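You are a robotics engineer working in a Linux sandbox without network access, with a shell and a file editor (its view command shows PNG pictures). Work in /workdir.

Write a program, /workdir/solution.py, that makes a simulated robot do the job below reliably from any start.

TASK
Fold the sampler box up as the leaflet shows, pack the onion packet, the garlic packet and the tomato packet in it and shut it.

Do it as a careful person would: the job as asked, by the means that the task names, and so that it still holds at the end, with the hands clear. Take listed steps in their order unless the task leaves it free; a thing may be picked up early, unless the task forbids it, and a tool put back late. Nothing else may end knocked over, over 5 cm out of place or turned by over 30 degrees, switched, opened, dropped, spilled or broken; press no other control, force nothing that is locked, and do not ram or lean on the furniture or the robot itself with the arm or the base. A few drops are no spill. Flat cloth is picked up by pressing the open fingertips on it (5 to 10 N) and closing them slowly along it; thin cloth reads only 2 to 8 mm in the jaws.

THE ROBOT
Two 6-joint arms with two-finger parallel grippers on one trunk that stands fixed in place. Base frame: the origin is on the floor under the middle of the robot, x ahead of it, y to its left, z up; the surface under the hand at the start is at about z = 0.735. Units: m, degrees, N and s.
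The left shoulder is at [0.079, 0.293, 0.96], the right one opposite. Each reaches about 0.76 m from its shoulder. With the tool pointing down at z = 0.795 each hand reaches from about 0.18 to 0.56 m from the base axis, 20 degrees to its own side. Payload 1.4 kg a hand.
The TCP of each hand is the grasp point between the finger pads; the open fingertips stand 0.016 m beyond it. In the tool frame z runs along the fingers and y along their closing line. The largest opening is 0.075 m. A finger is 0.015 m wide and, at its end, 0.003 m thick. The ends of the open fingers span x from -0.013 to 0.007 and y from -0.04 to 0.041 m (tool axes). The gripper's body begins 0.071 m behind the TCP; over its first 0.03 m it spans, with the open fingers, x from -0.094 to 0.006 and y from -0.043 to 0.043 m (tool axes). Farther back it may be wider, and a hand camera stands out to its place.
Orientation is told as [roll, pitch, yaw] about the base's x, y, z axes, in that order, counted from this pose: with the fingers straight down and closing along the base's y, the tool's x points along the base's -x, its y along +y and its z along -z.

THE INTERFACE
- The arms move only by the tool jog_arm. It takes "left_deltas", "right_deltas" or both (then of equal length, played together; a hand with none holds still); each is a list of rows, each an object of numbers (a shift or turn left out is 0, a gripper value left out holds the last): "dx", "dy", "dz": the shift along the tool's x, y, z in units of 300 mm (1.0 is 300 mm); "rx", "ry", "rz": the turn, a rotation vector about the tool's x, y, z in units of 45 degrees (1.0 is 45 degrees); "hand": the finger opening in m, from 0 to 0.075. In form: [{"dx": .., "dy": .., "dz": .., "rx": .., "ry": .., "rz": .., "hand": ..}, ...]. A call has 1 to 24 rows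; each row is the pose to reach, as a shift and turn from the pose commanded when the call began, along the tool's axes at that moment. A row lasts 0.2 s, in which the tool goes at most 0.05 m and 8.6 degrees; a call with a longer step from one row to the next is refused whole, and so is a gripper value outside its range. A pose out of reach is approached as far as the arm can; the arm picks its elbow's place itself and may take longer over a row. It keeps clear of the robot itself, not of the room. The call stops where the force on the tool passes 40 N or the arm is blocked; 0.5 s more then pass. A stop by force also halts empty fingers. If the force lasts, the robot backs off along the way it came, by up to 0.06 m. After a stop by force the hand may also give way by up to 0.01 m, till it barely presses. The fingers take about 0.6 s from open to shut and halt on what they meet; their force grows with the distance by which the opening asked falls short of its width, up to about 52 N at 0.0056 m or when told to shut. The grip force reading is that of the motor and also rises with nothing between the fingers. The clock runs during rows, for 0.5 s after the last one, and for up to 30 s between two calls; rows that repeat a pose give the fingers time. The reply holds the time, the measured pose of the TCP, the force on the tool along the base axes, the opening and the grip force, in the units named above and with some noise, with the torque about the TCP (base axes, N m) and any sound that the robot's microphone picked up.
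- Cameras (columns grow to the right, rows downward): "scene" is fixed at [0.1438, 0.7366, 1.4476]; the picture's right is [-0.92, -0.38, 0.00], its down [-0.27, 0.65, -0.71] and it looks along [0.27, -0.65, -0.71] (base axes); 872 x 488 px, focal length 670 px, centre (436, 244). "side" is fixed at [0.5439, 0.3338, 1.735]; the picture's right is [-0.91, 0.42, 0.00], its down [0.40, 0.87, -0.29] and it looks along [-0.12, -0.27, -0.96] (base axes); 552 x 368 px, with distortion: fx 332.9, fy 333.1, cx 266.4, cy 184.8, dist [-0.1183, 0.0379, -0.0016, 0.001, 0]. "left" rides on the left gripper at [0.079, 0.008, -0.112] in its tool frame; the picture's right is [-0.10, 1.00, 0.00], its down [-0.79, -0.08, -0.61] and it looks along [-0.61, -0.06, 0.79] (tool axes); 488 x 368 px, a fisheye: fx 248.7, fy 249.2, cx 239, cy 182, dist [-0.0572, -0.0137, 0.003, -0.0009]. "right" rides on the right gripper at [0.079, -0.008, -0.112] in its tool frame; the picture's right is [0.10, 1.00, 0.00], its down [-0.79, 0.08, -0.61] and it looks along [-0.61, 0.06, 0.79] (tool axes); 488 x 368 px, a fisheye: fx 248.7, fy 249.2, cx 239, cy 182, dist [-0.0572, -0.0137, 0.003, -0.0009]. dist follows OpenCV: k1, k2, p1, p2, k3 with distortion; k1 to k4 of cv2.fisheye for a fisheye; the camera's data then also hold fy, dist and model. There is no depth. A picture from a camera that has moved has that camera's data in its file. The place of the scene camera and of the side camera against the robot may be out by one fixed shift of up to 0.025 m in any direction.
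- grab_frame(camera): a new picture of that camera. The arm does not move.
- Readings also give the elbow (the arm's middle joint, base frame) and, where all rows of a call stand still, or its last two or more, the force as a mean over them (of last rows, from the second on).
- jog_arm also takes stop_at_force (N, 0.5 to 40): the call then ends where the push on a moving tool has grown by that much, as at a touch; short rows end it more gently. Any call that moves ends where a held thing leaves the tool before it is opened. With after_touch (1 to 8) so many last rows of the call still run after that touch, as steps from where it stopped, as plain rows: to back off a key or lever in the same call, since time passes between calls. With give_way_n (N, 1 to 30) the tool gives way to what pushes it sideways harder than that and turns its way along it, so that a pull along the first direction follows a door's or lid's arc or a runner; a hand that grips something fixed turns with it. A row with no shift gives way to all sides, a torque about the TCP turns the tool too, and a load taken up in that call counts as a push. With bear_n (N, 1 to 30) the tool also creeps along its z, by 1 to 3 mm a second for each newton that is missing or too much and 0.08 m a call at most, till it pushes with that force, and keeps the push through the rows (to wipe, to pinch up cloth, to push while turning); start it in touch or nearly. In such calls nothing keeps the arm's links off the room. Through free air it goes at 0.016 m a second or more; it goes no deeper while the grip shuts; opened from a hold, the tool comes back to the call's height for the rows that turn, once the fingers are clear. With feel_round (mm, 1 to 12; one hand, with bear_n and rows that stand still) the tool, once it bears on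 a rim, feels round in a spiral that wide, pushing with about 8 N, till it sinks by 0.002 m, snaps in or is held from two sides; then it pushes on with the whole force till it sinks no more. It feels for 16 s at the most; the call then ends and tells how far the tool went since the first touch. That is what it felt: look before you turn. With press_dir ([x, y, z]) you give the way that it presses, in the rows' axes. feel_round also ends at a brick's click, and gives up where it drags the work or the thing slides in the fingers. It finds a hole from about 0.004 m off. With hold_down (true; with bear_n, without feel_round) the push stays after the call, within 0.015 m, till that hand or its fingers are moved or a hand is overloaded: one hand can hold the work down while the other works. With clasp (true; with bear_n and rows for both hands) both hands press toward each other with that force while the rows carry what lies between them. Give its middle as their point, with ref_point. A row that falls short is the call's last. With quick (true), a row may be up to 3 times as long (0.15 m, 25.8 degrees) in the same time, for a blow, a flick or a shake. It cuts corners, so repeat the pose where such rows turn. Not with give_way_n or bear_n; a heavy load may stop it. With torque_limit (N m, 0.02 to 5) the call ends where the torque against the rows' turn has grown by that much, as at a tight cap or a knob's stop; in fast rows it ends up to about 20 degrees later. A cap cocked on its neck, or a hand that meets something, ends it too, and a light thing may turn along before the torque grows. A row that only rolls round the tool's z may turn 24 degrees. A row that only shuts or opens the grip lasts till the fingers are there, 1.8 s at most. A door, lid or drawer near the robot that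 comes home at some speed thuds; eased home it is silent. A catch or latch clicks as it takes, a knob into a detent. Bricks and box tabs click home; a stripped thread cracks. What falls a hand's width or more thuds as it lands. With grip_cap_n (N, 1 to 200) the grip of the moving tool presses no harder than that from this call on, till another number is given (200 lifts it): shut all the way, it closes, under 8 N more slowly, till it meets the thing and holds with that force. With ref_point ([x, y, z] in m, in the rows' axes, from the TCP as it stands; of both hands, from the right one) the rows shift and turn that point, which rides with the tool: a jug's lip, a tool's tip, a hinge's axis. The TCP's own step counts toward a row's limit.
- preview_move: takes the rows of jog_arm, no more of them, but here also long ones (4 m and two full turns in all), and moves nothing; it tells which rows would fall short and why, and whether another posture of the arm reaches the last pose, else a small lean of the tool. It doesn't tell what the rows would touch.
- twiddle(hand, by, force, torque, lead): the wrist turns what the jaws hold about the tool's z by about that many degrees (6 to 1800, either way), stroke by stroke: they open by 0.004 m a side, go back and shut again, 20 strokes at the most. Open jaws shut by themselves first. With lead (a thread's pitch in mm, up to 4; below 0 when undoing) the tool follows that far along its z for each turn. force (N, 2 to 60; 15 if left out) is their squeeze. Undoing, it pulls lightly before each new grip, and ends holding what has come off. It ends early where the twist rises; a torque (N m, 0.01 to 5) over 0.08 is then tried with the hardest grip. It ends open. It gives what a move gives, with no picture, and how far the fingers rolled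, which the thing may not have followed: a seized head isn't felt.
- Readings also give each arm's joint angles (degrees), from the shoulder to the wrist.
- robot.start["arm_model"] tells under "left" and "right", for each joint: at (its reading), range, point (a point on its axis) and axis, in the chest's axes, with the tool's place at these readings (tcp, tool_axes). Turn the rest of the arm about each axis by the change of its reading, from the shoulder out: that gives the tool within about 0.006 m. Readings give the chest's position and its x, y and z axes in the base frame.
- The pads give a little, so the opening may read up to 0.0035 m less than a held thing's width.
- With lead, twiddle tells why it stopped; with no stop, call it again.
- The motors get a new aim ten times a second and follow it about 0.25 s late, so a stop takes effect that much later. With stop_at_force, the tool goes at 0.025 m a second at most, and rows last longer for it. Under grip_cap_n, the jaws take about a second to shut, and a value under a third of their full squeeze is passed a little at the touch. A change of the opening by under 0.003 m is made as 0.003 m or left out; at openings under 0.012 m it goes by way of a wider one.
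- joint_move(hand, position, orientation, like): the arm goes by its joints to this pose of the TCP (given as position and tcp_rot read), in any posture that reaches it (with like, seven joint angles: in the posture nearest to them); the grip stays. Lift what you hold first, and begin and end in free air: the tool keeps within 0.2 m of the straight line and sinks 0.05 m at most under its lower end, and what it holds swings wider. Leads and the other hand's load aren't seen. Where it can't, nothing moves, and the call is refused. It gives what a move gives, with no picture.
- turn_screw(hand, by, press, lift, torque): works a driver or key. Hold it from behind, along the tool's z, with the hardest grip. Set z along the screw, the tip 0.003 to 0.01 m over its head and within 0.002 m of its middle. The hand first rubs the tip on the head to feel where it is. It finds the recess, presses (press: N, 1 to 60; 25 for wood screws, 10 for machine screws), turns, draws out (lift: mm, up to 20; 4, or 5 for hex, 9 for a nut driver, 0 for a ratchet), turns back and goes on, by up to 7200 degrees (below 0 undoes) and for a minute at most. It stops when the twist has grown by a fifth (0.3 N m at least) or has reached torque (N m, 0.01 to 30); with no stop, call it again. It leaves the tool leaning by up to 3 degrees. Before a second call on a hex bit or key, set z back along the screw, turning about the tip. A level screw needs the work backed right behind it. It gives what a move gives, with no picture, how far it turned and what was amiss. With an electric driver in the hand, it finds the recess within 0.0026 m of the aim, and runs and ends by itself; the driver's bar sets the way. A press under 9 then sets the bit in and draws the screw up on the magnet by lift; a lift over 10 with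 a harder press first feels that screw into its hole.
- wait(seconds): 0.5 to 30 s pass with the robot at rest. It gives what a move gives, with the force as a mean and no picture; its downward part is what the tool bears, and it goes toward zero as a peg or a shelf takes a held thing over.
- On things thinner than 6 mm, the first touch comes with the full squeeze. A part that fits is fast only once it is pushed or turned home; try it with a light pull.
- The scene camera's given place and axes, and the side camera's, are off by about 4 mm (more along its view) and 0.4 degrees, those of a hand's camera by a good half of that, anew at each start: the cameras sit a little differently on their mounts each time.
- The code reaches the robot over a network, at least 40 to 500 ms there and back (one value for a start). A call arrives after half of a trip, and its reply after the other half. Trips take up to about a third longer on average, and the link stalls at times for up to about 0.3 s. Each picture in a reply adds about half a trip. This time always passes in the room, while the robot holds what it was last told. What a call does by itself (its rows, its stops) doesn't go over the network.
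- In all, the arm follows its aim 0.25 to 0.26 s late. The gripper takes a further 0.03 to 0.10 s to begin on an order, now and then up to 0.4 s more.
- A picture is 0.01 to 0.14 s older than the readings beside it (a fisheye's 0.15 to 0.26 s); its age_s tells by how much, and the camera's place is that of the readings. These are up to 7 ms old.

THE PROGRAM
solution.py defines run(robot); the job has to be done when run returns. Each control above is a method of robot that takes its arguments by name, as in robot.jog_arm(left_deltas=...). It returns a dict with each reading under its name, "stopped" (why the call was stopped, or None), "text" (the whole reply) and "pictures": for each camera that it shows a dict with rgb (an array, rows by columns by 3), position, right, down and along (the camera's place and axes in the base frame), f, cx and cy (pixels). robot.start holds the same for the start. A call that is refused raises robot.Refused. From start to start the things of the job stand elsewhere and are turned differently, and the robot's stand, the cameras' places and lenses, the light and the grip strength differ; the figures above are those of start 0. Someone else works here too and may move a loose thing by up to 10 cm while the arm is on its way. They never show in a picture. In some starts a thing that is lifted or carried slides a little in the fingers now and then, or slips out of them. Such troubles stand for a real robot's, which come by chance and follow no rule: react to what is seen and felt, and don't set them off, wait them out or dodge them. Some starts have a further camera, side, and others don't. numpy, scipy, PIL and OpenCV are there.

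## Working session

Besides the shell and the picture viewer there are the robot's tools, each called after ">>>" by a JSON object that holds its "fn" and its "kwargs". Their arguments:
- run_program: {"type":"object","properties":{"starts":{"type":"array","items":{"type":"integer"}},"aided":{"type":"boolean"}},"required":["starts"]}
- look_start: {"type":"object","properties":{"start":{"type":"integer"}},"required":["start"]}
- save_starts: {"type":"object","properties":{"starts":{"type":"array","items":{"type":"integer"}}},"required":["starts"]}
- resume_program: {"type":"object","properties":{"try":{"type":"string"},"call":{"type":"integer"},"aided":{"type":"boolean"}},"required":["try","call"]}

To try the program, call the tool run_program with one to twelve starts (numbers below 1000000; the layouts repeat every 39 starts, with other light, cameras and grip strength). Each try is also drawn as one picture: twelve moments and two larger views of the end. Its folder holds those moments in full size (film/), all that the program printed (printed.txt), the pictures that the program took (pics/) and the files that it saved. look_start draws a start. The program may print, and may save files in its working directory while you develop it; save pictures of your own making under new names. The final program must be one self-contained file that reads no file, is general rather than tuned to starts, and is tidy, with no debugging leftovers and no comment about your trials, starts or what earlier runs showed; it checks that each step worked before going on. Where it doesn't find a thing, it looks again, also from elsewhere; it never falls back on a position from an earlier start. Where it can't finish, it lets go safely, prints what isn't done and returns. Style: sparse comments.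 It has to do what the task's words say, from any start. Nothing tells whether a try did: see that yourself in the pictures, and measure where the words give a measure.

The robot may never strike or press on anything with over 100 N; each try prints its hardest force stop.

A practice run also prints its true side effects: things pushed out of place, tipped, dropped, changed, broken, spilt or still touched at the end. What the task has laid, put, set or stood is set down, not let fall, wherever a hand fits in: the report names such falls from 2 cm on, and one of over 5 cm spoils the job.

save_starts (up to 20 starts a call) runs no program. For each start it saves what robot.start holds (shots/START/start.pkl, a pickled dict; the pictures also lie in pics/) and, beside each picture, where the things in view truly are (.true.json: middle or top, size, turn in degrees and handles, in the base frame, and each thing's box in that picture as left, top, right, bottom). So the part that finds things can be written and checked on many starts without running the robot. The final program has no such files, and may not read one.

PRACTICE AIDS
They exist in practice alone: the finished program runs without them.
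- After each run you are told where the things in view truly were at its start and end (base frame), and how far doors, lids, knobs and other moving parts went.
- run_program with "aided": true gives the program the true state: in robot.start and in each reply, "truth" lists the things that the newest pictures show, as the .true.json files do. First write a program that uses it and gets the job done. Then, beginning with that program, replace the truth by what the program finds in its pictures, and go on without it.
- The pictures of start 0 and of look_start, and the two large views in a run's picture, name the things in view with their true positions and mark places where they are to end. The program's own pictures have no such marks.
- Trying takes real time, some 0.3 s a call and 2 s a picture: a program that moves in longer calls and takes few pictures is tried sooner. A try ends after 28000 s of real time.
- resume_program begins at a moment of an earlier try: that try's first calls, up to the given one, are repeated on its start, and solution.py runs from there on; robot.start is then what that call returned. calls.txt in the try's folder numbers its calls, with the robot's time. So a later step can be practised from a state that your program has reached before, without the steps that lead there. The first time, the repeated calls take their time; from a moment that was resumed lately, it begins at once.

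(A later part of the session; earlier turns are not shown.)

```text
truly, at the start (base frame, m): sampler box middle [0.428, 0.065, 0.736], turned -46.0 degrees; onion packet middle [0.52, -0.315, 0.751], turned 159.0 degrees; sampler box inside top [0.429, 0.066, 0.738], turned -46.0 degrees; garlic packet middle [0.437, -0.287, 0.751], turned 162.0 degrees; tomato packet middle [0.353, -0.259, 0.751], turned 165.0 degrees; sampler box left front ear middle [0.276, 0.085, 0.736], turned to -0.0 degrees (shut 90.0, open 0.0); sampler box wall top middle [0.342, -0.018, 0.736], turned to -0.0 degrees (shut 90.0, open 0.0); sampler box inner wall middle [0.323, -0.037, 0.736], turned to 0.0 degrees (shut 90.0, open 0.0); sampler box front wall middle [0.361, 0.0, 0.736], turned to -0.0 degrees (shut 90.0, open 0.0); sampler box left side middle [0.344, 0.151, 0.736], turned to 0.0 degrees (shut 90.0, open 0.0); packet tray middle [0.437, -0.287, 0.74], turned 72.0 degrees; sampler box left back ear middle [0.411, 0.215, 0.736], turned to 0.0 degrees (shut 90.0, open 0.0); sampler box right front ear middle [0.443, -0.087, 0.736], turned to -0.0 degrees (shut 90.0, open 0.0); sampler box back wall middle [0.494, 0.13, 0.736], turned to -0.0 degrees (shut 90.0, open 0.0); sampler box right side middle [0.512, -0.021, 0.736], turned to 0.0 degrees (shut 90.0, open 0.0); sampler box left lid wing middle [0.483, 0.271, 0.736], turned to 0.0 degrees (shut 90.0, open 0.0)
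truly, at the end (base frame, m): sampler box middle [0.351, 0.03, 0.736], turned -18.0 degrees; sampler box inside top [0.352, 0.032, 0.738], turned -18.0 degrees; packet tray middle [0.437, -0.287, 0.74], turned 72.0 degrees; sampler box back wall middle [0.373, 0.097, 0.76], turned to 87.5 degrees (shut 90.0, open 0.0); sampler box left lid wing middle [0.267, 0.062, 0.763], turned to 94.4 degrees (shut 90.0, open 0.0); sampler box left side middle [0.259, 0.059, 0.76], turned to 89.7 degrees (shut 90.0, open 0.0); sampler box lid middle [0.354, 0.037, 0.78], turned to 95.2 degrees (shut 90.0, open 0.0); sampler box wall top middle [0.331, -0.033, 0.784], turned to 86.1 degrees (shut 90.0, open 0.0); sampler box front wall middle [0.33, -0.036, 0.76], turned to 89.4 degrees (shut 90.0, open 0.0); sampler box inner wall middle [0.333, -0.029, 0.761], turned to 93.0 degrees (shut 90.0, open 0.0); sampler box lid flap middle [0.334, -0.025, 0.758], turned to 84.4 degrees (shut 90.0, open 0.0); sampler box right side middle [0.443, 0.0, 0.76], turned to 89.7 degrees (shut 90.0, open 0.0)
truly, parts that move: sampler box left front ear turns from 90 (shut) to 0 (open) degrees: -0 at the start, -8.5 to 123.6 on the way, 89.6 at the end; sampler box wall top turns from 90 (shut) to 0 (open) degrees: -0 at the start, -0.2 to 88.9 on the way, 86.1 at the end; sampler box inner wall turns from 90 (shut) to 0 (open) degrees: 0 at the start, -0.1 to 129.4 on the way, 93 at the end; sampler box front wall turns from 90 (shut) to 0 (open) degrees: -0 at the start, -0.8 to 91.3 on the way, 89.4 at the end; sampler box left side turns from 90 (shut) to 0 (open) degrees: 0 at the start, 0 to 140.3 on the way, 89.7 at the end; sampler box left back ear turns from 90 (shut) to 0 (open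) degrees: 0 at the start, -8.8 to 165.6 on the way, 89.4 at the end; sampler box right front ear turns from 90 (shut) to 0 (open) degrees: -0 at the start, -5.7 to 121.5 on the way, 89.6 at the end; sampler box back wall turns from 90 (shut) to 0 (open) degrees: -0 at the start, -0.5 to 90.6 on the way, 87.5 at the end
The box is folded, packed and shut.

start 400022: the program ran to its end; ended at 1753 s after 1025 calls; force stops 0; side effects: none; picture: runs/111_start400022/film.png
truly, at the start (base frame, m): sampler box middle [0.394, 0.213, 0.736], turned -68.0 degrees; onion packet middle [0.322, -0.274, 0.751], turned 52.0 degrees; sampler box inside top [0.396, 0.213, 0.738], turned -68.0 degrees; garlic packet middle [0.372, -0.202, 0.751], turned 55.0 degrees; tomato packet middle [0.422, -0.13, 0.751], turned 58.0 degrees; sampler box wall top middle [0.283, 0.168, 0.736], turned to -0.0 degrees (shut 90.0, open 0.0); sampler box front wall middle [0.308, 0.178, 0.736], turned to -0.0 degrees (shut 90.0, open 0.0); sampler box inner wall middle [0.259, 0.158, 0.736], turned to 0.0 degrees (shut 90.0, open 0.0); sampler box right front ear middle [0.351, 0.066, 0.736], turned to -0.0 degrees (shut 90.0, open 0.0); packet tray middle [0.372, -0.202, 0.74], turned -35.0 degrees; sampler box right side middle [0.439, 0.101, 0.736], turned to 0.0 degrees (shut 90.0, open 0.0); sampler box left front ear middle [0.261, 0.289, 0.736], turned to -0.0 degrees (shut 90.0, open 0.0); sampler box left side middle [0.35, 0.324, 0.736], turned to 0.0 degrees (shut 90.0, open 0.0); sampler box back wall middle [0.48, 0.247, 0.736], turned to -0.0 degrees (shut 90.0, open 0.0); sampler box right back ear middle [0.524, 0.136, 0.736], turned to 0.0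 degrees (shut 90.0, open 0.0); sampler box left back ear middle [0.435, 0.358, 0.736], turned to 0.0 degrees (shut 90.0, open 0.0)
truly, at the end (base frame, m): sampler box middle [0.368, 0.084, 0.736], turned -10.0 degrees; sampler box inside top [0.368, 0.086, 0.738], turned -10.0 degrees; sampler box left back ear middle [0.31, 0.161, 0.76], turned to 89.5 degrees (shut 90.0, open 0.0); packet tray middle [0.372, -0.202, 0.74], turned -35.0 degrees; sampler box back wall middle [0.38, 0.153, 0.76], turned to 87.5 degrees (shut 90.0, open 0.0); sampler box left lid wing middle [0.279, 0.104, 0.763], turned to 94.5 degrees (shut 90.0, open 0.0); sampler box left side middle [0.272, 0.1, 0.76], turned to 89.7 degrees (shut 90.0, open 0.0); sampler box lid middle [0.369, 0.091, 0.78], turned to 95.3 degrees (shut 90.0, open 0.0); sampler box wall top middle [0.356, 0.019, 0.783], turned to 91.2 degrees (shut 90.0, open 0.0); sampler box right side middle [0.463, 0.067, 0.76], turned to 89.7 degrees (shut 90.0, open 0.0); sampler box inner wall middle [0.357, 0.023, 0.76], turned to 87.9 degrees (shut 90.0, open 0.0); sampler box front wall middle [0.356, 0.016, 0.76], turned to 89.4 degrees (shut 90.0, open 0.0)
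truly, parts that move: sampler box wall top turns from 90 (shut) to 0 (open) degrees: -0 at the start, -0.4 to 108 on the way, 91.2 at the end; sampler box front wall turns from 90 (shut) to 0 (open) degrees: -0 at the start, -0.4 to 92.1 on the way, 89.4 at the end; sampler box inner wall turns from 90 (shut) to 0 (open) degrees: 0 at the start, -3.2 to 110.4 on the way, 87.9 at the end; sampler box right front ear turns from 90 (shut) to 0 (open) degrees: -0 at the start, -10.4 to 124 on the way, 89.6 at the end; sampler box right side turns from 90 (shut) to 0 (open) degrees: 0 at the start, 0 to 141.2 on the way, 89.7 at the end; sampler box left front ear turns from 90 (shut) to 0 (open) degrees: -0 at the start, -6 to 124.1 on the way, 89.6 at the end; sampler box left side turns from 90 (shut) to 0 (open) degrees: 0 at the start, 0 to 138.7 on the way, 89.7 at the end; sampler box back wall turns from 90 (shut) to 0 (open) degrees: -0 at the start, -2.3 to 90.6 on the way, 87.5 at the end
The box is folded, packed and shut.

start 400025: the program ran to its end; ended at 2198 s after 1468 calls; force stops 0; side effects: none; picture: runs/111_start400025/film.png
truly, at the start (base frame, m): sampler box middle [0.478, 0.22, 0.736], turned -34.0 degrees; onion packet middle [0.33, -0.139, 0.751], turned -74.0 degrees; sampler box inside top [0.479, 0.222, 0.738], turned -34.0 degrees; garlic packet middle [0.359, -0.222, 0.751], turned -71.0 degrees; tomato packet middle [0.388, -0.305, 0.751], turned -68.0 degrees; packet tray middle [0.359, -0.222, 0.74], turned -161.0 degrees; sampler box left front ear middle [0.325, 0.208, 0.736], turned to -0.0 degrees (shut 90.0, open 0.0); sampler box inner wall middle [0.397, 0.099, 0.736], turned to 0.0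 degrees (shut 90.0, open 0.0); sampler box wall top middle [0.411, 0.121, 0.736], turned to -0.0 degrees (shut 90.0, open 0.0); sampler box front wall middle [0.426, 0.143, 0.736], turned to -0.0 degrees (shut 90.0, open 0.0); sampler box left side middle [0.378, 0.287, 0.736], turned to 0.0 degrees (shut 90.0, open 0.0); sampler box right front ear middle [0.525, 0.075, 0.736], turned to -0.0 degrees (shut 90.0, open 0.0); sampler box left back ear middle [0.429, 0.363, 0.736], turned to 0.0 degrees (shut 90.0, open 0.0); sampler box right side middle [0.578, 0.153, 0.736], turned to 0.0 degrees (shut 90.0, open 0.0); sampler box back wall middle [0.529, 0.297, 0.736], turned to -0.0 degrees (shut 90.0, open 0.0); sampler box right back ear middle [0.629, 0.23, 0.736], turned to 0.0 degrees (shut 90.0, open 0.0)
truly, at the end (base frame, m): sampler box middle [0.311, 0.077, 0.736], turned -19.0 degrees; sampler box inside top [0.312, 0.079, 0.738], turned -19.0 degrees; packet tray middle [0.359, -0.222, 0.74], turned -161.0 degrees; sampler box back wall middle [0.334, 0.143, 0.76], turned to 87.6 degrees (shut 90.0, open 0.0); sampler box left lid wing middle [0.227, 0.111, 0.762], turned to 93.8 degrees (shut 90.0, open 0.0); sampler box lid middle [0.314, 0.084, 0.78], turned to 95.4 degrees (shut 90.0, open 0.0); sampler box left side middle [0.22, 0.108, 0.76], turned to 89.8 degrees (shut 90.0, open 0.0); sampler box wall top middle [0.29, 0.014, 0.784], turned to 85.6 degrees (shut 90.0, open 0.0); sampler box right side middle [0.403, 0.046, 0.76], turned to 89.8 degrees (shut 90.0, open 0.0); sampler box inner wall middle [0.292, 0.018, 0.761], turned to 93.5 degrees (shut 90.0, open 0.0); sampler box front wall middle [0.289, 0.011, 0.76], turned to 89.4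 degrees (shut 90.0, open 0.0)
truly, parts that move: sampler box left front ear turns from 90 (shut) to 0 (open) degrees: -0 at the start, -24.6 to 124.5 on the way, 89.6 at the end; sampler box inner wall turns from 90 (shut) to 0 (open) degrees: 0 at the start, 0 to 124.8 on the way, 93.5 at the end; sampler box wall top turns from 90 (shut) to 0 (open) degrees: -0 at the start, -0.5 to 88.6 on the way, 85.6 at the end; sampler box front wall turns from 90 (shut) to 0 (open) degrees: -0 at the start, -0.1 to 93.2 on the way, 89.4 at the end; sampler box left side turns from 90 (shut) to 0 (open) degrees: 0 at the start, 0 to 147.2 on the way, 89.8 at the end; sampler box right front ear turns from 90 (shut) to 0 (open) degrees: -0 at the start, -8.9 to 124.3 on the way, 89.6 at the end; sampler box left back ear turns from 90 (shut) to 0 (open) degrees: 0 at the start, -24.9 to 159.2 on the way, 89.6 at the end; sampler box right side turns from 90 (shut) to 0 (open) degrees: 0 at the start, 0 to 140.5 on the way, 89.8 at the end
The box is folded, packed and shut.

start 400028: the program ran to its end; ended at 1621 s after 1111 calls; force stops 0; side effects: none; picture: runs/111_start400028/film.png
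truly, at the start (base frame, m): sampler box middle [0.344, 0.185, 0.736], turned -21.0 degrees; onion packet middle [0.32, -0.313, 0.751], turned 64.0 degrees; sampler box inside top [0.344, 0.187, 0.738], turned -21.0 degrees; garlic packet middle [0.355, -0.232, 0.751], turned 67.0 degrees; tomato packet middle [0.389, -0.152, 0.751], turned 70.0 degrees; sampler box front wall middle [0.31, 0.099, 0.736], turned to -0.0 degrees (shut 90.0, open 0.0); sampler box right side middle [0.456, 0.142, 0.736], turned to 0.0 degrees (shut 90.0, open 0.0); sampler box wall top middle [0.3, 0.074, 0.736], turned to -0.0 degrees (shut 90.0, open 0.0); sampler box back wall middle [0.377, 0.272, 0.736], turned to -0.0 degrees (shut 90.0, open 0.0); sampler box right front ear middle [0.421, 0.054, 0.736], turned to -0.0 degrees (shut 90.0, open 0.0); sampler box inner wall middle [0.291, 0.049, 0.736], turned to 0.0 degrees (shut 90.0, open 0.0); sampler box right back ear middle [0.489, 0.228, 0.736], turned to 0.0 degrees (shut 90.0, open 0.0); sampler box left side middle [0.232, 0.229, 0.736], turned to 0.0 degrees (shut 90.0, open 0.0); sampler box left front ear middle [0.198, 0.141, 0.736], turned to -0.0 degrees (shut 90.0, open 0.0); packet tray middle [0.355, -0.232, 0.74], turned -23.0 degrees; sampler box left back ear middle [0.265, 0.315, 0.736], turned to 0.0 degrees (shut 90.0, open 0.0)
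truly, at the end (base frame, m): sampler box middle [0.32, 0.104, 0.736], turned -15.0 degrees; sampler box inside top [0.321, 0.106, 0.738], turned -15.0 degrees; packet tray middle [0.355, -0.232, 0.74], turned -23.0 degrees; sampler box back wall middle [0.338, 0.172, 0.76], turned to 87.5 degrees (shut 90.0, open 0.0); sampler box lid middle [0.322, 0.111, 0.78], turned to 95.2 degrees (shut 90.0, open 0.0); sampler box left lid wing middle [0.233, 0.132, 0.763], turned to 93.3 degrees (shut 90.0, open 0.0); sampler box left side middle [0.227, 0.128, 0.76], turned to 89.7 degrees (shut 90.0, open 0.0); sampler box right lid wing middle [0.41, 0.086, 0.763], turned to 92.9 degrees (shut 90.0, open 0.0); sampler box right side middle [0.414, 0.08, 0.76], turned to 89.7 degrees (shut 90.0, open 0.0); sampler box wall top middle [0.304, 0.04, 0.783], turned to 91.7 degrees (shut 90.0, open 0.0); sampler box inner wall middle [0.305, 0.044, 0.76], turned to 87.4 degrees (shut 90.0, open 0.0); sampler box front wall middle [0.303, 0.037, 0.76], turned to 89.4 degrees (shut 90.0, open 0.0)
truly, parts that move: sampler box front wall turns from 90 (shut) to 0 (open) degrees: -0 at the start, -5 to 94.1 on the way, 89.4 at the end; sampler box right side turns from 90 (shut) to 0 (open) degrees: 0 at the start, 0 to 138.7 on the way, 89.7 at the end; sampler box wall top turns from 90 (shut) to 0 (open) degrees: -0 at the start, -0.2 to 110.1 on the way, 91.7 at the end; sampler box back wall turns from 90 (shut) to 0 (open) degrees: -0 at the start, -3.2 to 90.6 on the way, 87.5 at the end; sampler box right front ear turns from 90 (shut) to 0 (open) degrees: -0 at the start, -5.9 to 124.8 on the way, 89.6 at the end; sampler box inner wall turns from 90 (shut) to 0 (open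) degrees: 0 at the start, -7.6 to 110 on the way, 87.4 at the end; sampler box right back ear turns from 90 (shut) to 0 (open) degrees: 0 at the start, -6.1 to 167.5 on the way, 89.5 at the end; sampler box left side turns from 90 (shut) to 0 (open) degrees: 0 at the start, 0 to 138.3 on the way, 89.7 at the end
The box is folded, packed and shut.

start 400031: the program ran to its end; ended at 2311 s after 1654 calls; force stops 0; side effects: sb tray was pushed out of place; picture: runs/111_start400031/film.png
truly, at the start (base frame, m): sampler box middle [0.352, 0.176, 0.736], turned -35.0 degrees; onion packet middle [0.312, -0.074, 0.751], turned -98.0 degrees; sampler box inside top [0.353, 0.177, 0.738], turned -35.0 degrees; garlic packet middle [0.304, -0.162, 0.751], turned -95.0 degrees; tomato packet middle [0.297, -0.249, 0.751], turned -92.0 degrees; sampler box front wall middle [0.298, 0.1, 0.736], turned to -0.0 degrees (shut 90.0, open 0.0); packet tray middle [0.304, -0.162, 0.74], turned 175.0 degrees; sampler box wall top middle [0.283, 0.078, 0.736], turned to -0.0 degrees (shut 90.0, open 0.0); sampler box inner wall middle [0.267, 0.057, 0.736], turned to 0.0 degrees (shut 90.0, open 0.0); sampler box left front ear middle [0.199, 0.168, 0.736], turned to -0.0 degrees (shut 90.0, open 0.0); sampler box left side middle [0.254, 0.245, 0.736], turned to 0.0 degrees (shut 90.0, open 0.0); sampler box right front ear middle [0.395, 0.029, 0.736], turned to -0.0 degrees (shut 90.0, open 0.0); sampler box right side middle [0.45, 0.107, 0.736], turned to 0.0 degrees (shut 90.0, open 0.0); sampler box back wall middle [0.405, 0.252, 0.736], turned to -0.0 degrees (shut 90.0, open 0.0); sampler box left back ear middle [0.307, 0.32, 0.736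], turned to 0.0 degrees (shut 90.0, open 0.0); sampler box right back ear middle [0.503, 0.182, 0.736], turned to 0.0 degrees (shut 90.0, open 0.0)
truly, at the end (base frame, m): sampler box inside top [0.314, 0.12, 0.738], turned 16.0 degrees; packet tray middle [0.3, -0.247, 0.74], turned 177.0 degrees; sampler box back wall middle [0.295, 0.185, 0.76], turned to 87.5 degrees (shut 90.0, open 0.0); sampler box lid middle [0.312, 0.125, 0.78], turned to 95.4 degrees (shut 90.0, open 0.0); sampler box right side middle [0.407, 0.144, 0.76], turned to 89.8 degrees (shut 90.0, open 0.0); sampler box left lid wing middle [0.225, 0.098, 0.762], turned to 93.0 degrees (shut 90.0, open 0.0); sampler box left side middle [0.221, 0.091, 0.76], turned to 89.8 degrees (shut 90.0, open 0.0); sampler box wall top middle [0.332, 0.054, 0.784], turned to 88.6 degrees (shut 90.0, open 0.0); sampler box inner wall middle [0.331, 0.058, 0.761], turned to 90.5 degrees (shut 90.0, open 0.0); sampler box front wall middle [0.333, 0.051, 0.76], turned to 89.4 degrees (shut 90.0, open 0.0)
truly, parts that move: sampler box front wall turns from 90 (shut) to 0 (open) degrees: -0 at the start, -3.5 to 92.5 on the way, 89.4 at the end; sampler box wall top turns from 90 (shut) to 0 (open) degrees: -0 at the start, -0.1 to 101.8 on the way, 88.6 at the end; sampler box inner wall turns from 90 (shut) to 0 (open) degrees: 0 at the start, -12.6 to 110.5 on the way, 90.5 at the end; sampler box left front ear turns from 90 (shut) to 0 (open) degrees: -0 at the start, -19.4 to 129.8 on the way, 89.6 at the end; sampler box left side turns from 90 (shut) to 0 (open) degrees: 0 at the start, 0 to 145.2 on the way, 89.8 at the end; sampler box right front ear turns from 90 (shut) to 0 (open) degrees: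 -0 at the start, -17.9 to 123.1 on the way, 89.6 at the end; sampler box right side turns from 90 (shut) to 0 (open) degrees: 0 at the start, 0 to 144.5 on the way, 89.8 at the end; sampler box back wall turns from 90 (shut) to 0 (open) degrees: -0 at the start, -3.8 to 90.6 on the way, 87.5 at the end
The box is folded, packed and shut.

start 400034: the program ran to its end; ended at 1918 s after 1278 calls; force stops 0; side effects: none; picture: runs/111_start400034/film.png
truly, at the start (base frame, m): sampler box middle [0.375, 0.141, 0.736], turned -5.0 degrees; onion packet middle [0.541, -0.25, 0.751], turned 141.0 degrees; sampler box inside top [0.375, 0.142, 0.738], turned -5.0 degrees; garlic packet middle [0.47, -0.198, 0.751], turned 144.0 degrees; tomato packet middle [0.398, -0.147, 0.751], turned 147.0 degrees; sampler box front wall middle [0.367, 0.048, 0.736], turned to -0.0 degrees (shut 90.0, open 0.0); sampler box wall top middle [0.365, 0.021, 0.736], turned to -0.0 degrees (shut 90.0, open 0.0); sampler box left front ear middle [0.247, 0.056, 0.736], turned to -0.0 degrees (shut 90.0, open 0.0); sampler box inner wall middle [0.362, -0.005, 0.736], turned to 0.0 degrees (shut 90.0, open 0.0); sampler box left side middle [0.255, 0.151, 0.736], turned to 0.0 degrees (shut 90.0, open 0.0); packet tray middle [0.47, -0.198, 0.74], turned 54.0 degrees; sampler box back wall middle [0.382, 0.233, 0.736], turned to -0.0 degrees (shut 90.0, open 0.0); sampler box right front ear middle [0.486, 0.036, 0.736], turned to -0.0 degrees (shut 90.0, open 0.0); sampler box left back ear middle [0.263, 0.242, 0.736], turned to 0.0 degrees (shut 90.0, open 0.0); sampler box right side middle [0.494, 0.131, 0.736], turned to 0.0 degrees (shut 90.0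, open 0.0); sampler box right back ear middle [0.502, 0.223, 0.736], turned to 0.0 degrees (shut 90.0, open 0.0)
truly, at the end (base frame, m): sampler box middle [0.345, 0.077, 0.736], turned -20.0 degrees; sampler box inside top [0.346, 0.079, 0.738], turned -20.0 degrees; sampler box back wall middle [0.369, 0.143, 0.76], turned to 87.5 degrees (shut 90.0, open 0.0); sampler box left lid wing middle [0.262, 0.113, 0.762], turned to 94.5 degrees (shut 90.0, open 0.0); sampler box left side middle [0.254, 0.11, 0.76], turned to 89.9 degrees (shut 90.0, open 0.0); sampler box lid middle [0.348, 0.084, 0.78], turned to 95.4 degrees (shut 90.0, open 0.0); packet tray middle [0.476, -0.217, 0.74], turned 56.0 degrees; sampler box wall top middle [0.323, 0.015, 0.783], turned to 91.0 degrees (shut 90.0, open 0.0); sampler box inner wall middle [0.324, 0.019, 0.76], turned to 88.1 degrees (shut 90.0, open 0.0); sampler box right side middle [0.436, 0.045, 0.76], turned to 89.7 degrees (shut 90.0, open 0.0); sampler box front wall middle [0.322, 0.012, 0.76], turned to 89.4 degrees (shut 90.0, open 0.0)
truly, parts that move: sampler box front wall turns from 90 (shut) to 0 (open) degrees: -0 at the start, -6.3 to 91.8 on the way, 89.4 at the end; sampler box wall top turns from 90 (shut) to 0 (open) degrees: -0 at the start, -0.1 to 114.6 on the way, 91 at the end; sampler box left front ear turns from 90 (shut) to 0 (open) degrees: -0 at the start, -23.2 to 124.4 on the way, 89.6 at the end; sampler box inner wall turns from 90 (shut) to 0 (open) degrees: 0 at the start, -9.2 to 111 on the way, 88.1 at the end; sampler box left side turns from 90 (shut) to 0 (open) degrees: 0 at the start, 0 to 146.6 on the way, 89.9 at the end; sampler box back wall turns from 90 (shut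) to 0 (open) degrees: -0 at the start, -0.4 to 90.6 on the way, 87.5 at the end; sampler box right front ear turns from 90 (shut) to 0 (open) degrees: -0 at the start, -23.3 to 132 on the way, 89.6 at the end; sampler box left back ear turns from 90 (shut) to 0 (open) degrees: 0 at the start, -23.5 to 166.9 on the way, 89.4 at the end
The box is folded, packed and shut.
```

View /workdir/runs/111_start400031/film.png

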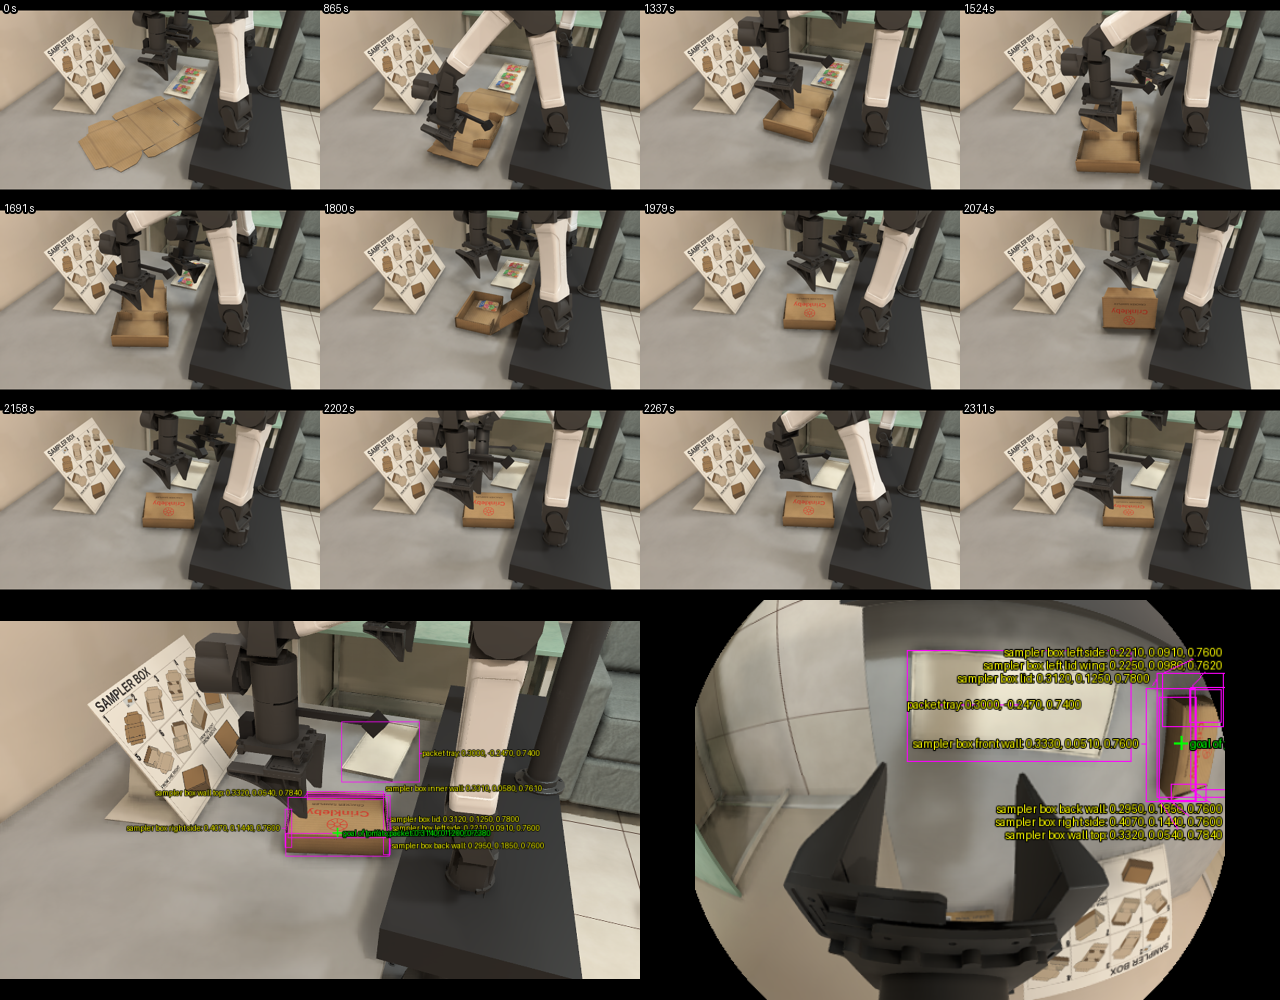

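View /workdir/runs/111_start400004/film.png

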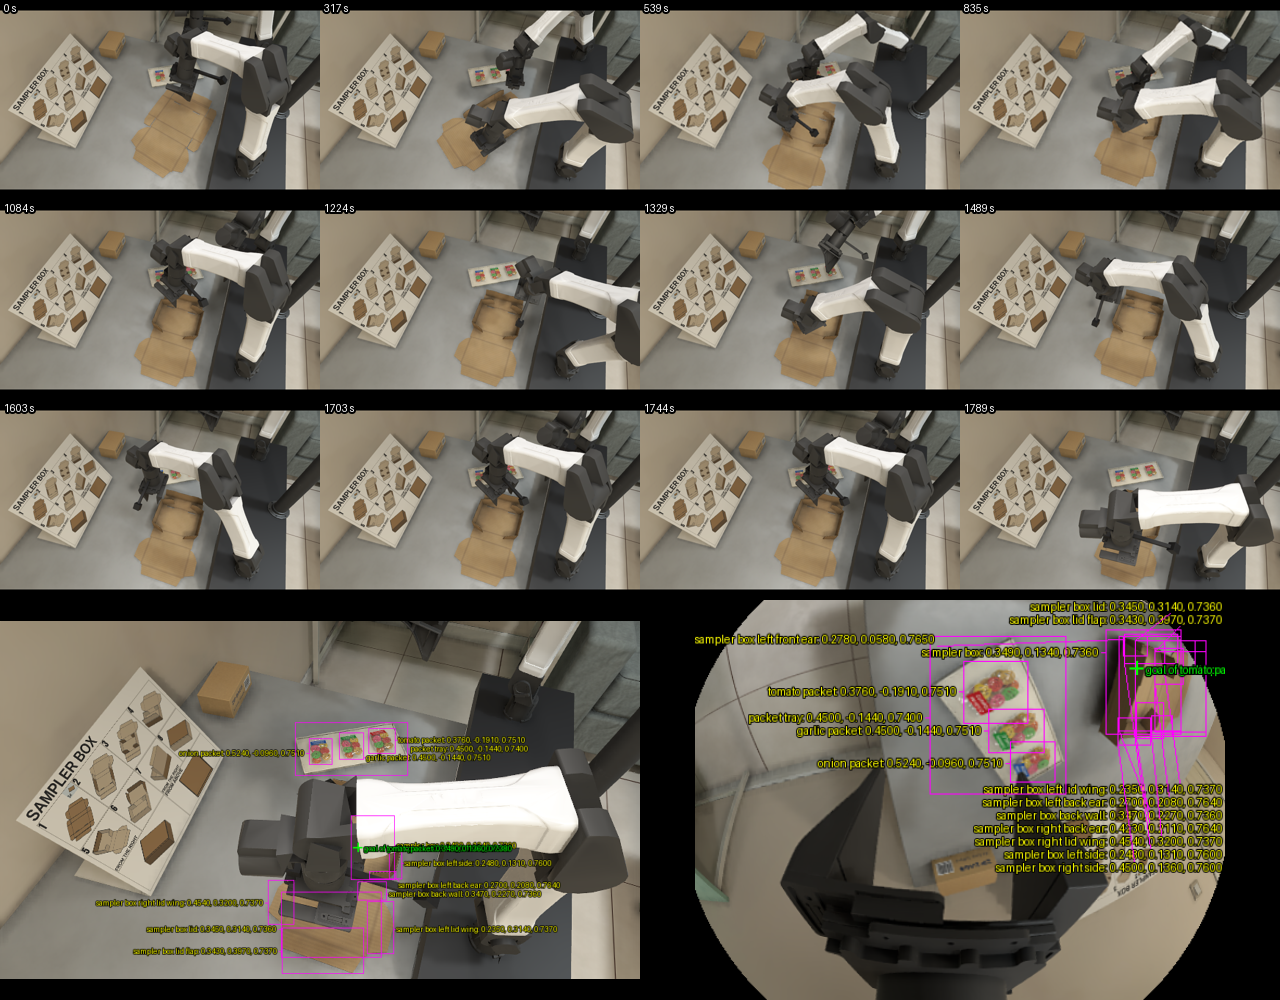

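```bash
cd /workdir/dev && cat g_job.py; ls /workdir/runs/111_start400031
```

```text
# ---------------------------------------------------------------- the job

EARS = [name for name in NAMES if 'ear' in name]
WINGS = [name for name in NAMES if 'wing' in name]


class Job(Crew):
    def mishap(self, trouble):
        """Get clear after a stroke has broken off; unless the card merely slid off the fingers, another is tried next."""
        if 'left the tool' not in str(trouble):
            self.setbacks.append(self.box.place)
        self.recover()

    def attempt(self, tasks, spans, tallest=()):
        """Do whichever of the tasks goes best and see what came of it. spans(name) tells what that may have moved,
        `tallest` the angles at which the card would be most in the way."""
        task = None
        try:
            task = self.prepare(tasks)
            self.perform(task)
            self.box = self.box.bent(dict(tallest))
        except Trouble as trouble:
            self.mishap(trouble)
        self.measure(spans(task.name) if task else {})

    def bend(self, goals, make, spans, tries):
        """Work on creases until each of them rests beyond its goal."""
        def lack():
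            return {name: goal - self.bend_of(name) for name, goal in goals.items() if self.bend_of(name) < goal}
        self.setbacks = []
        for _ in range(tries):
            before, setbacks = lack(), len(self.setbacks)
            if not before:
                return
            self.attempt([make(name) for name in before], spans)
            if len(lack()) < len(before) or sum(lack().values()) < sum(before.values()) - 2.5:
                self.setbacks = []
            elif len(self.setbacks) == setbacks:
                self.setbacks.append(self.box.place)
        if lack():
            raise Trouble('the %s will not stay folded' % min(lack()))

    def bend_of(self, name):
        return self.box.slope(name) if name == 'inner wall' else self.box.angles[name]

    def upward(self, name):
        return {name: (max(self.box.angles[name] - 20, -5), 112)}

    def fold_sides(self):
        self.bend({'left side': 78, 'right side': 78}, lambda name: nip_task(self.box, name, 160), self.upward, 24)

    def fold_ears(self, names=EARS, back=60):
        self.bend({name: 60 if 'front' in name else back for name in names}, lambda name: ear_task(self.box, name, 135 if 'front' in name else 170),
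                  lambda name: {PANELS[name].parent: (65, 95), **self.upward(name)}, 3 * len(names) + 6)

    def lock_front(self):
        spans = {'left side': (65, 95), 'right side': (65, 95), 'front wall': (0, 95), 'wall top': (0, 185)}
        self.setbacks = []
        for _ in range(12):
            if self.box.angles['front wall'] > 78:
                break
            if self.box.angles['front wall'] < 28:
                if self.box.slope('inner wall') < 55:
                    self.bend({'inner wall': 55}, lambda name: nip_task(self.box, name, 138), lambda name: self.upward('wall top'), 18)
                self.attempt([lift_task(self.box)], lambda name: {**spans, 'front wall': (0, 66), 'wall top': (0, 100)})
            else:
                self.attempt([roll_task(self.box)], lambda name: spans)
        else:
            raise Trouble('the front wall will not stay up')
        self.box = self.box.bent({**dict.fromkeys(STANDING, 90)})
        self.setbacks = []
        for n, y in enumerate((-64.5, -61, -64.5, -67, -61)):
            self.attempt([click_task(self.box, y)], lambda name: {})
            if self.rig.clicks and n > len(self.setbacks):
                break
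        self.measure({'front wall': (20, 95), 'wall top': (60, 185)})
        if self.box.angles['front wall'] < 78:
            raise Trouble('the front wall is not locked')
        self.box = self.box.bent({**dict.fromkeys(STANDING, 90)})

    def tuck_back_ears(self):
        self.fold_ears([name for name in EARS if 'back' in name], 85)

    def fold_lid_edges(self):
        def top(name):
            return 105 if name == 'lid flap' else 170 if self.box.angles[name] < 30 else 163
        self.bend({**dict.fromkeys(WINGS, 90), 'lid flap': 50}, lambda name: nip_task(self.box, name, top(name)), self.upward, 18)

    def raise_back(self):
        self.bend({'back wall': 34}, lambda name: back_task(self.box), lambda name: {'back wall': (0, 70), 'lid': (-12, 25)}, 8)

    def take(self, name, task, deeper):
        """Grip a packet and lift it. Gives the Way at which it was gripped."""
        hand, packet = task.hands[0], self.packets[name]
        self.travel(**{hand: Way(shifted(packet @ task.take, 0.08 * EZ), 0.073), other(hand): Way(self.parks[other(hand)], 0.075)})
        cams = [self.rig.picture(hand)]
        seen = {n: find_packet(cams, n, known[:3, 3], 0.05, 0.0015, known[2, 3]) for n, known in self.packets.items()}
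        found, score = seen.pop(name)
        across, along, _ = carry(inv(found), packet[:3, 3])
        if score < 0.36 or abs(across) > 0.025 or gap(found, packet)[1] > 15:
            raise Trouble('the %s packet is not where it was' % name)
        shift, jaw = straddle(found, [T for T, score in seen.values() if score > 0.45])
        way = Way(shifted(found @ task.take, shift + found[:3, 1] * (along - np.clip(along, -0.012, 0.012)) - deeper * EZ), jaw)
        self.rig.move(0.08, **{hand: [way.free(0.035 * EZ)]})
        self.arms[hand].learn()
        self.rig.move(0.05, **{hand: [way]})
        way = way.but(jaw=0.052, order=0)
        self.rig.move(squeeze=10, **{hand: [way]})
        self.rig.rest(0.5)
        if not self.holds_packet(hand):
            raise Trouble('the %s hand missed the %s packet' % (hand, name))
        self.rig.move(0.08, **{hand: [way.free(0.1 * EZ)]})
        return way

    def holds_packet(self, hand):
        return 0.044 < self.arms[hand].opening < 0.055

    def free_slot(self):
        """How far along the box the next packet is to lie, and whether it has to lie on another."""
        def room(x):
            return min([abs(x - taken) for taken in self.packed.values()], default=np.inf)
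        slot = max(range(-58, 59, 2), key=room)
        return (slot, False) if room(slot) >= 44 else (np.clip(min(self.packed.values(), key=abs), -50, 50), True)

    def stow(self, name, misses):
        """Carry a packet to the freest place in the box; if that fails, lay it back where it came from."""
        slot, stacked = self.free_slot()
        tasks = pack_tasks(self, self.packets[name], slot, stacked)
        if misses < 6:
            tasks = [task for task in tasks if self.may_visit(task.hands[0], shifted(task.fetching[::-1], mm(-4, 0, -4)))] or tasks
        task = self.prepare(tasks[misses // 2 % max(len(tasks), 1):])
        for packed in list(self.packed):
            self.track(packed)
        if abs(self.free_slot()[0] - slot) > 6:
            raise Trouble('the packets have shifted in the box')
        hand, way = task.hands[0], self.take(name, task, 0.002 * min(misses, 2))
        self.laden = hand
        try:
            self.perform(task)
            self.packed[name] = slot
            del self.packets[name]
        except Trouble:
            self.rig.rest(1)
            if self.holds_packet(hand):
                self.recover()
                self.travel(**{hand: way.free(0.1 * EZ)})
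                self.rig.move(0.05, **{hand: [way, way.but(jaw=0.073, order=None), Way(shifted(way.T, 0.07 * EZ), 0.073)]})
            raise
        finally:
            self.laden = None

    def pack(self):
        for _ in range(2):
            for name in list(self.packets):
                self.pack_one(name)
        if self.packets:
            raise Trouble('the %s packet has left the box' % min(self.packets))

    def pack_one(self, name):
        self.setbacks = []
        for misses in range(9):
            self.track(name)
            if name in self.packed:
                return
            try:
                self.stow(name, misses)
            except Trouble as trouble:
                self.mishap(trouble)
            self.measure({})
        raise Trouble('the %s packet is not in the box' % name)

    def shut(self):
        """A lid may stay ajar with its flap outside, and is raised again, or with a wing on a packet's edge, and is pressed past it."""
        def work(task):
            self.attempt([task], lambda name: {'back wall': (22, 92), 'lid': (-6, 100), 'lid flap': (0, 100)}, {'back wall': 60, 'lid': 56})
        self.setbacks = []
        for rise in (0, 0, 5, -5, 0, 9):
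            if self.box.slope('lid') <= LID_DOWN:
                work(shut_task(self.box, rise))
            for seconds in (0, 0.5, 0, 5, 10):
                if LID_DOWN < self.box.slope('lid') < LID_SHUT:
                    work(settle_task(self.box, seconds) if seconds else pry_task(self.box))
            if self.box.slope('lid') >= LID_SHUT:
                return
        raise Trouble('the lid will not stay shut')

    def check_wings(self):
        self.measure(dict.fromkeys(WINGS, (-25, 100)))
        for name in WINGS:
            if self.box.angles[name] < 45:
                raise Trouble('the %s has not gone into the box' % name)

    def steps(self):
        return [self.survey, self.fold_sides, self.fold_ears, self.lock_front, self.tuck_back_ears, self.fold_lid_edges, self.raise_back,
                self.pack, self.shut, self.check_wings]

    def carry_out(self, step):
        """Do a step, and once more if it goes wrong. Gives what is amiss then, or None."""
        for _ in range(2):
            try:
                return step()
            except Exception as trouble:
                amiss = trouble
                self.recover()
        return amiss


def run(robot):
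    job = Job(robot)
    steps = job.steps()
    for n, step in enumerate(steps):
        amiss = job.carry_out(step)
        if amiss:
            print('Stopped: %s. Not done: %s.' % (amiss, ', '.join(left.__name__.replace('_', ' ') for left in steps[n:])))
            return
    job.recover()
    print('The box is folded, packed and shut.')
calls.txt
film
film.png
pics
printed.txt
solution.py
```

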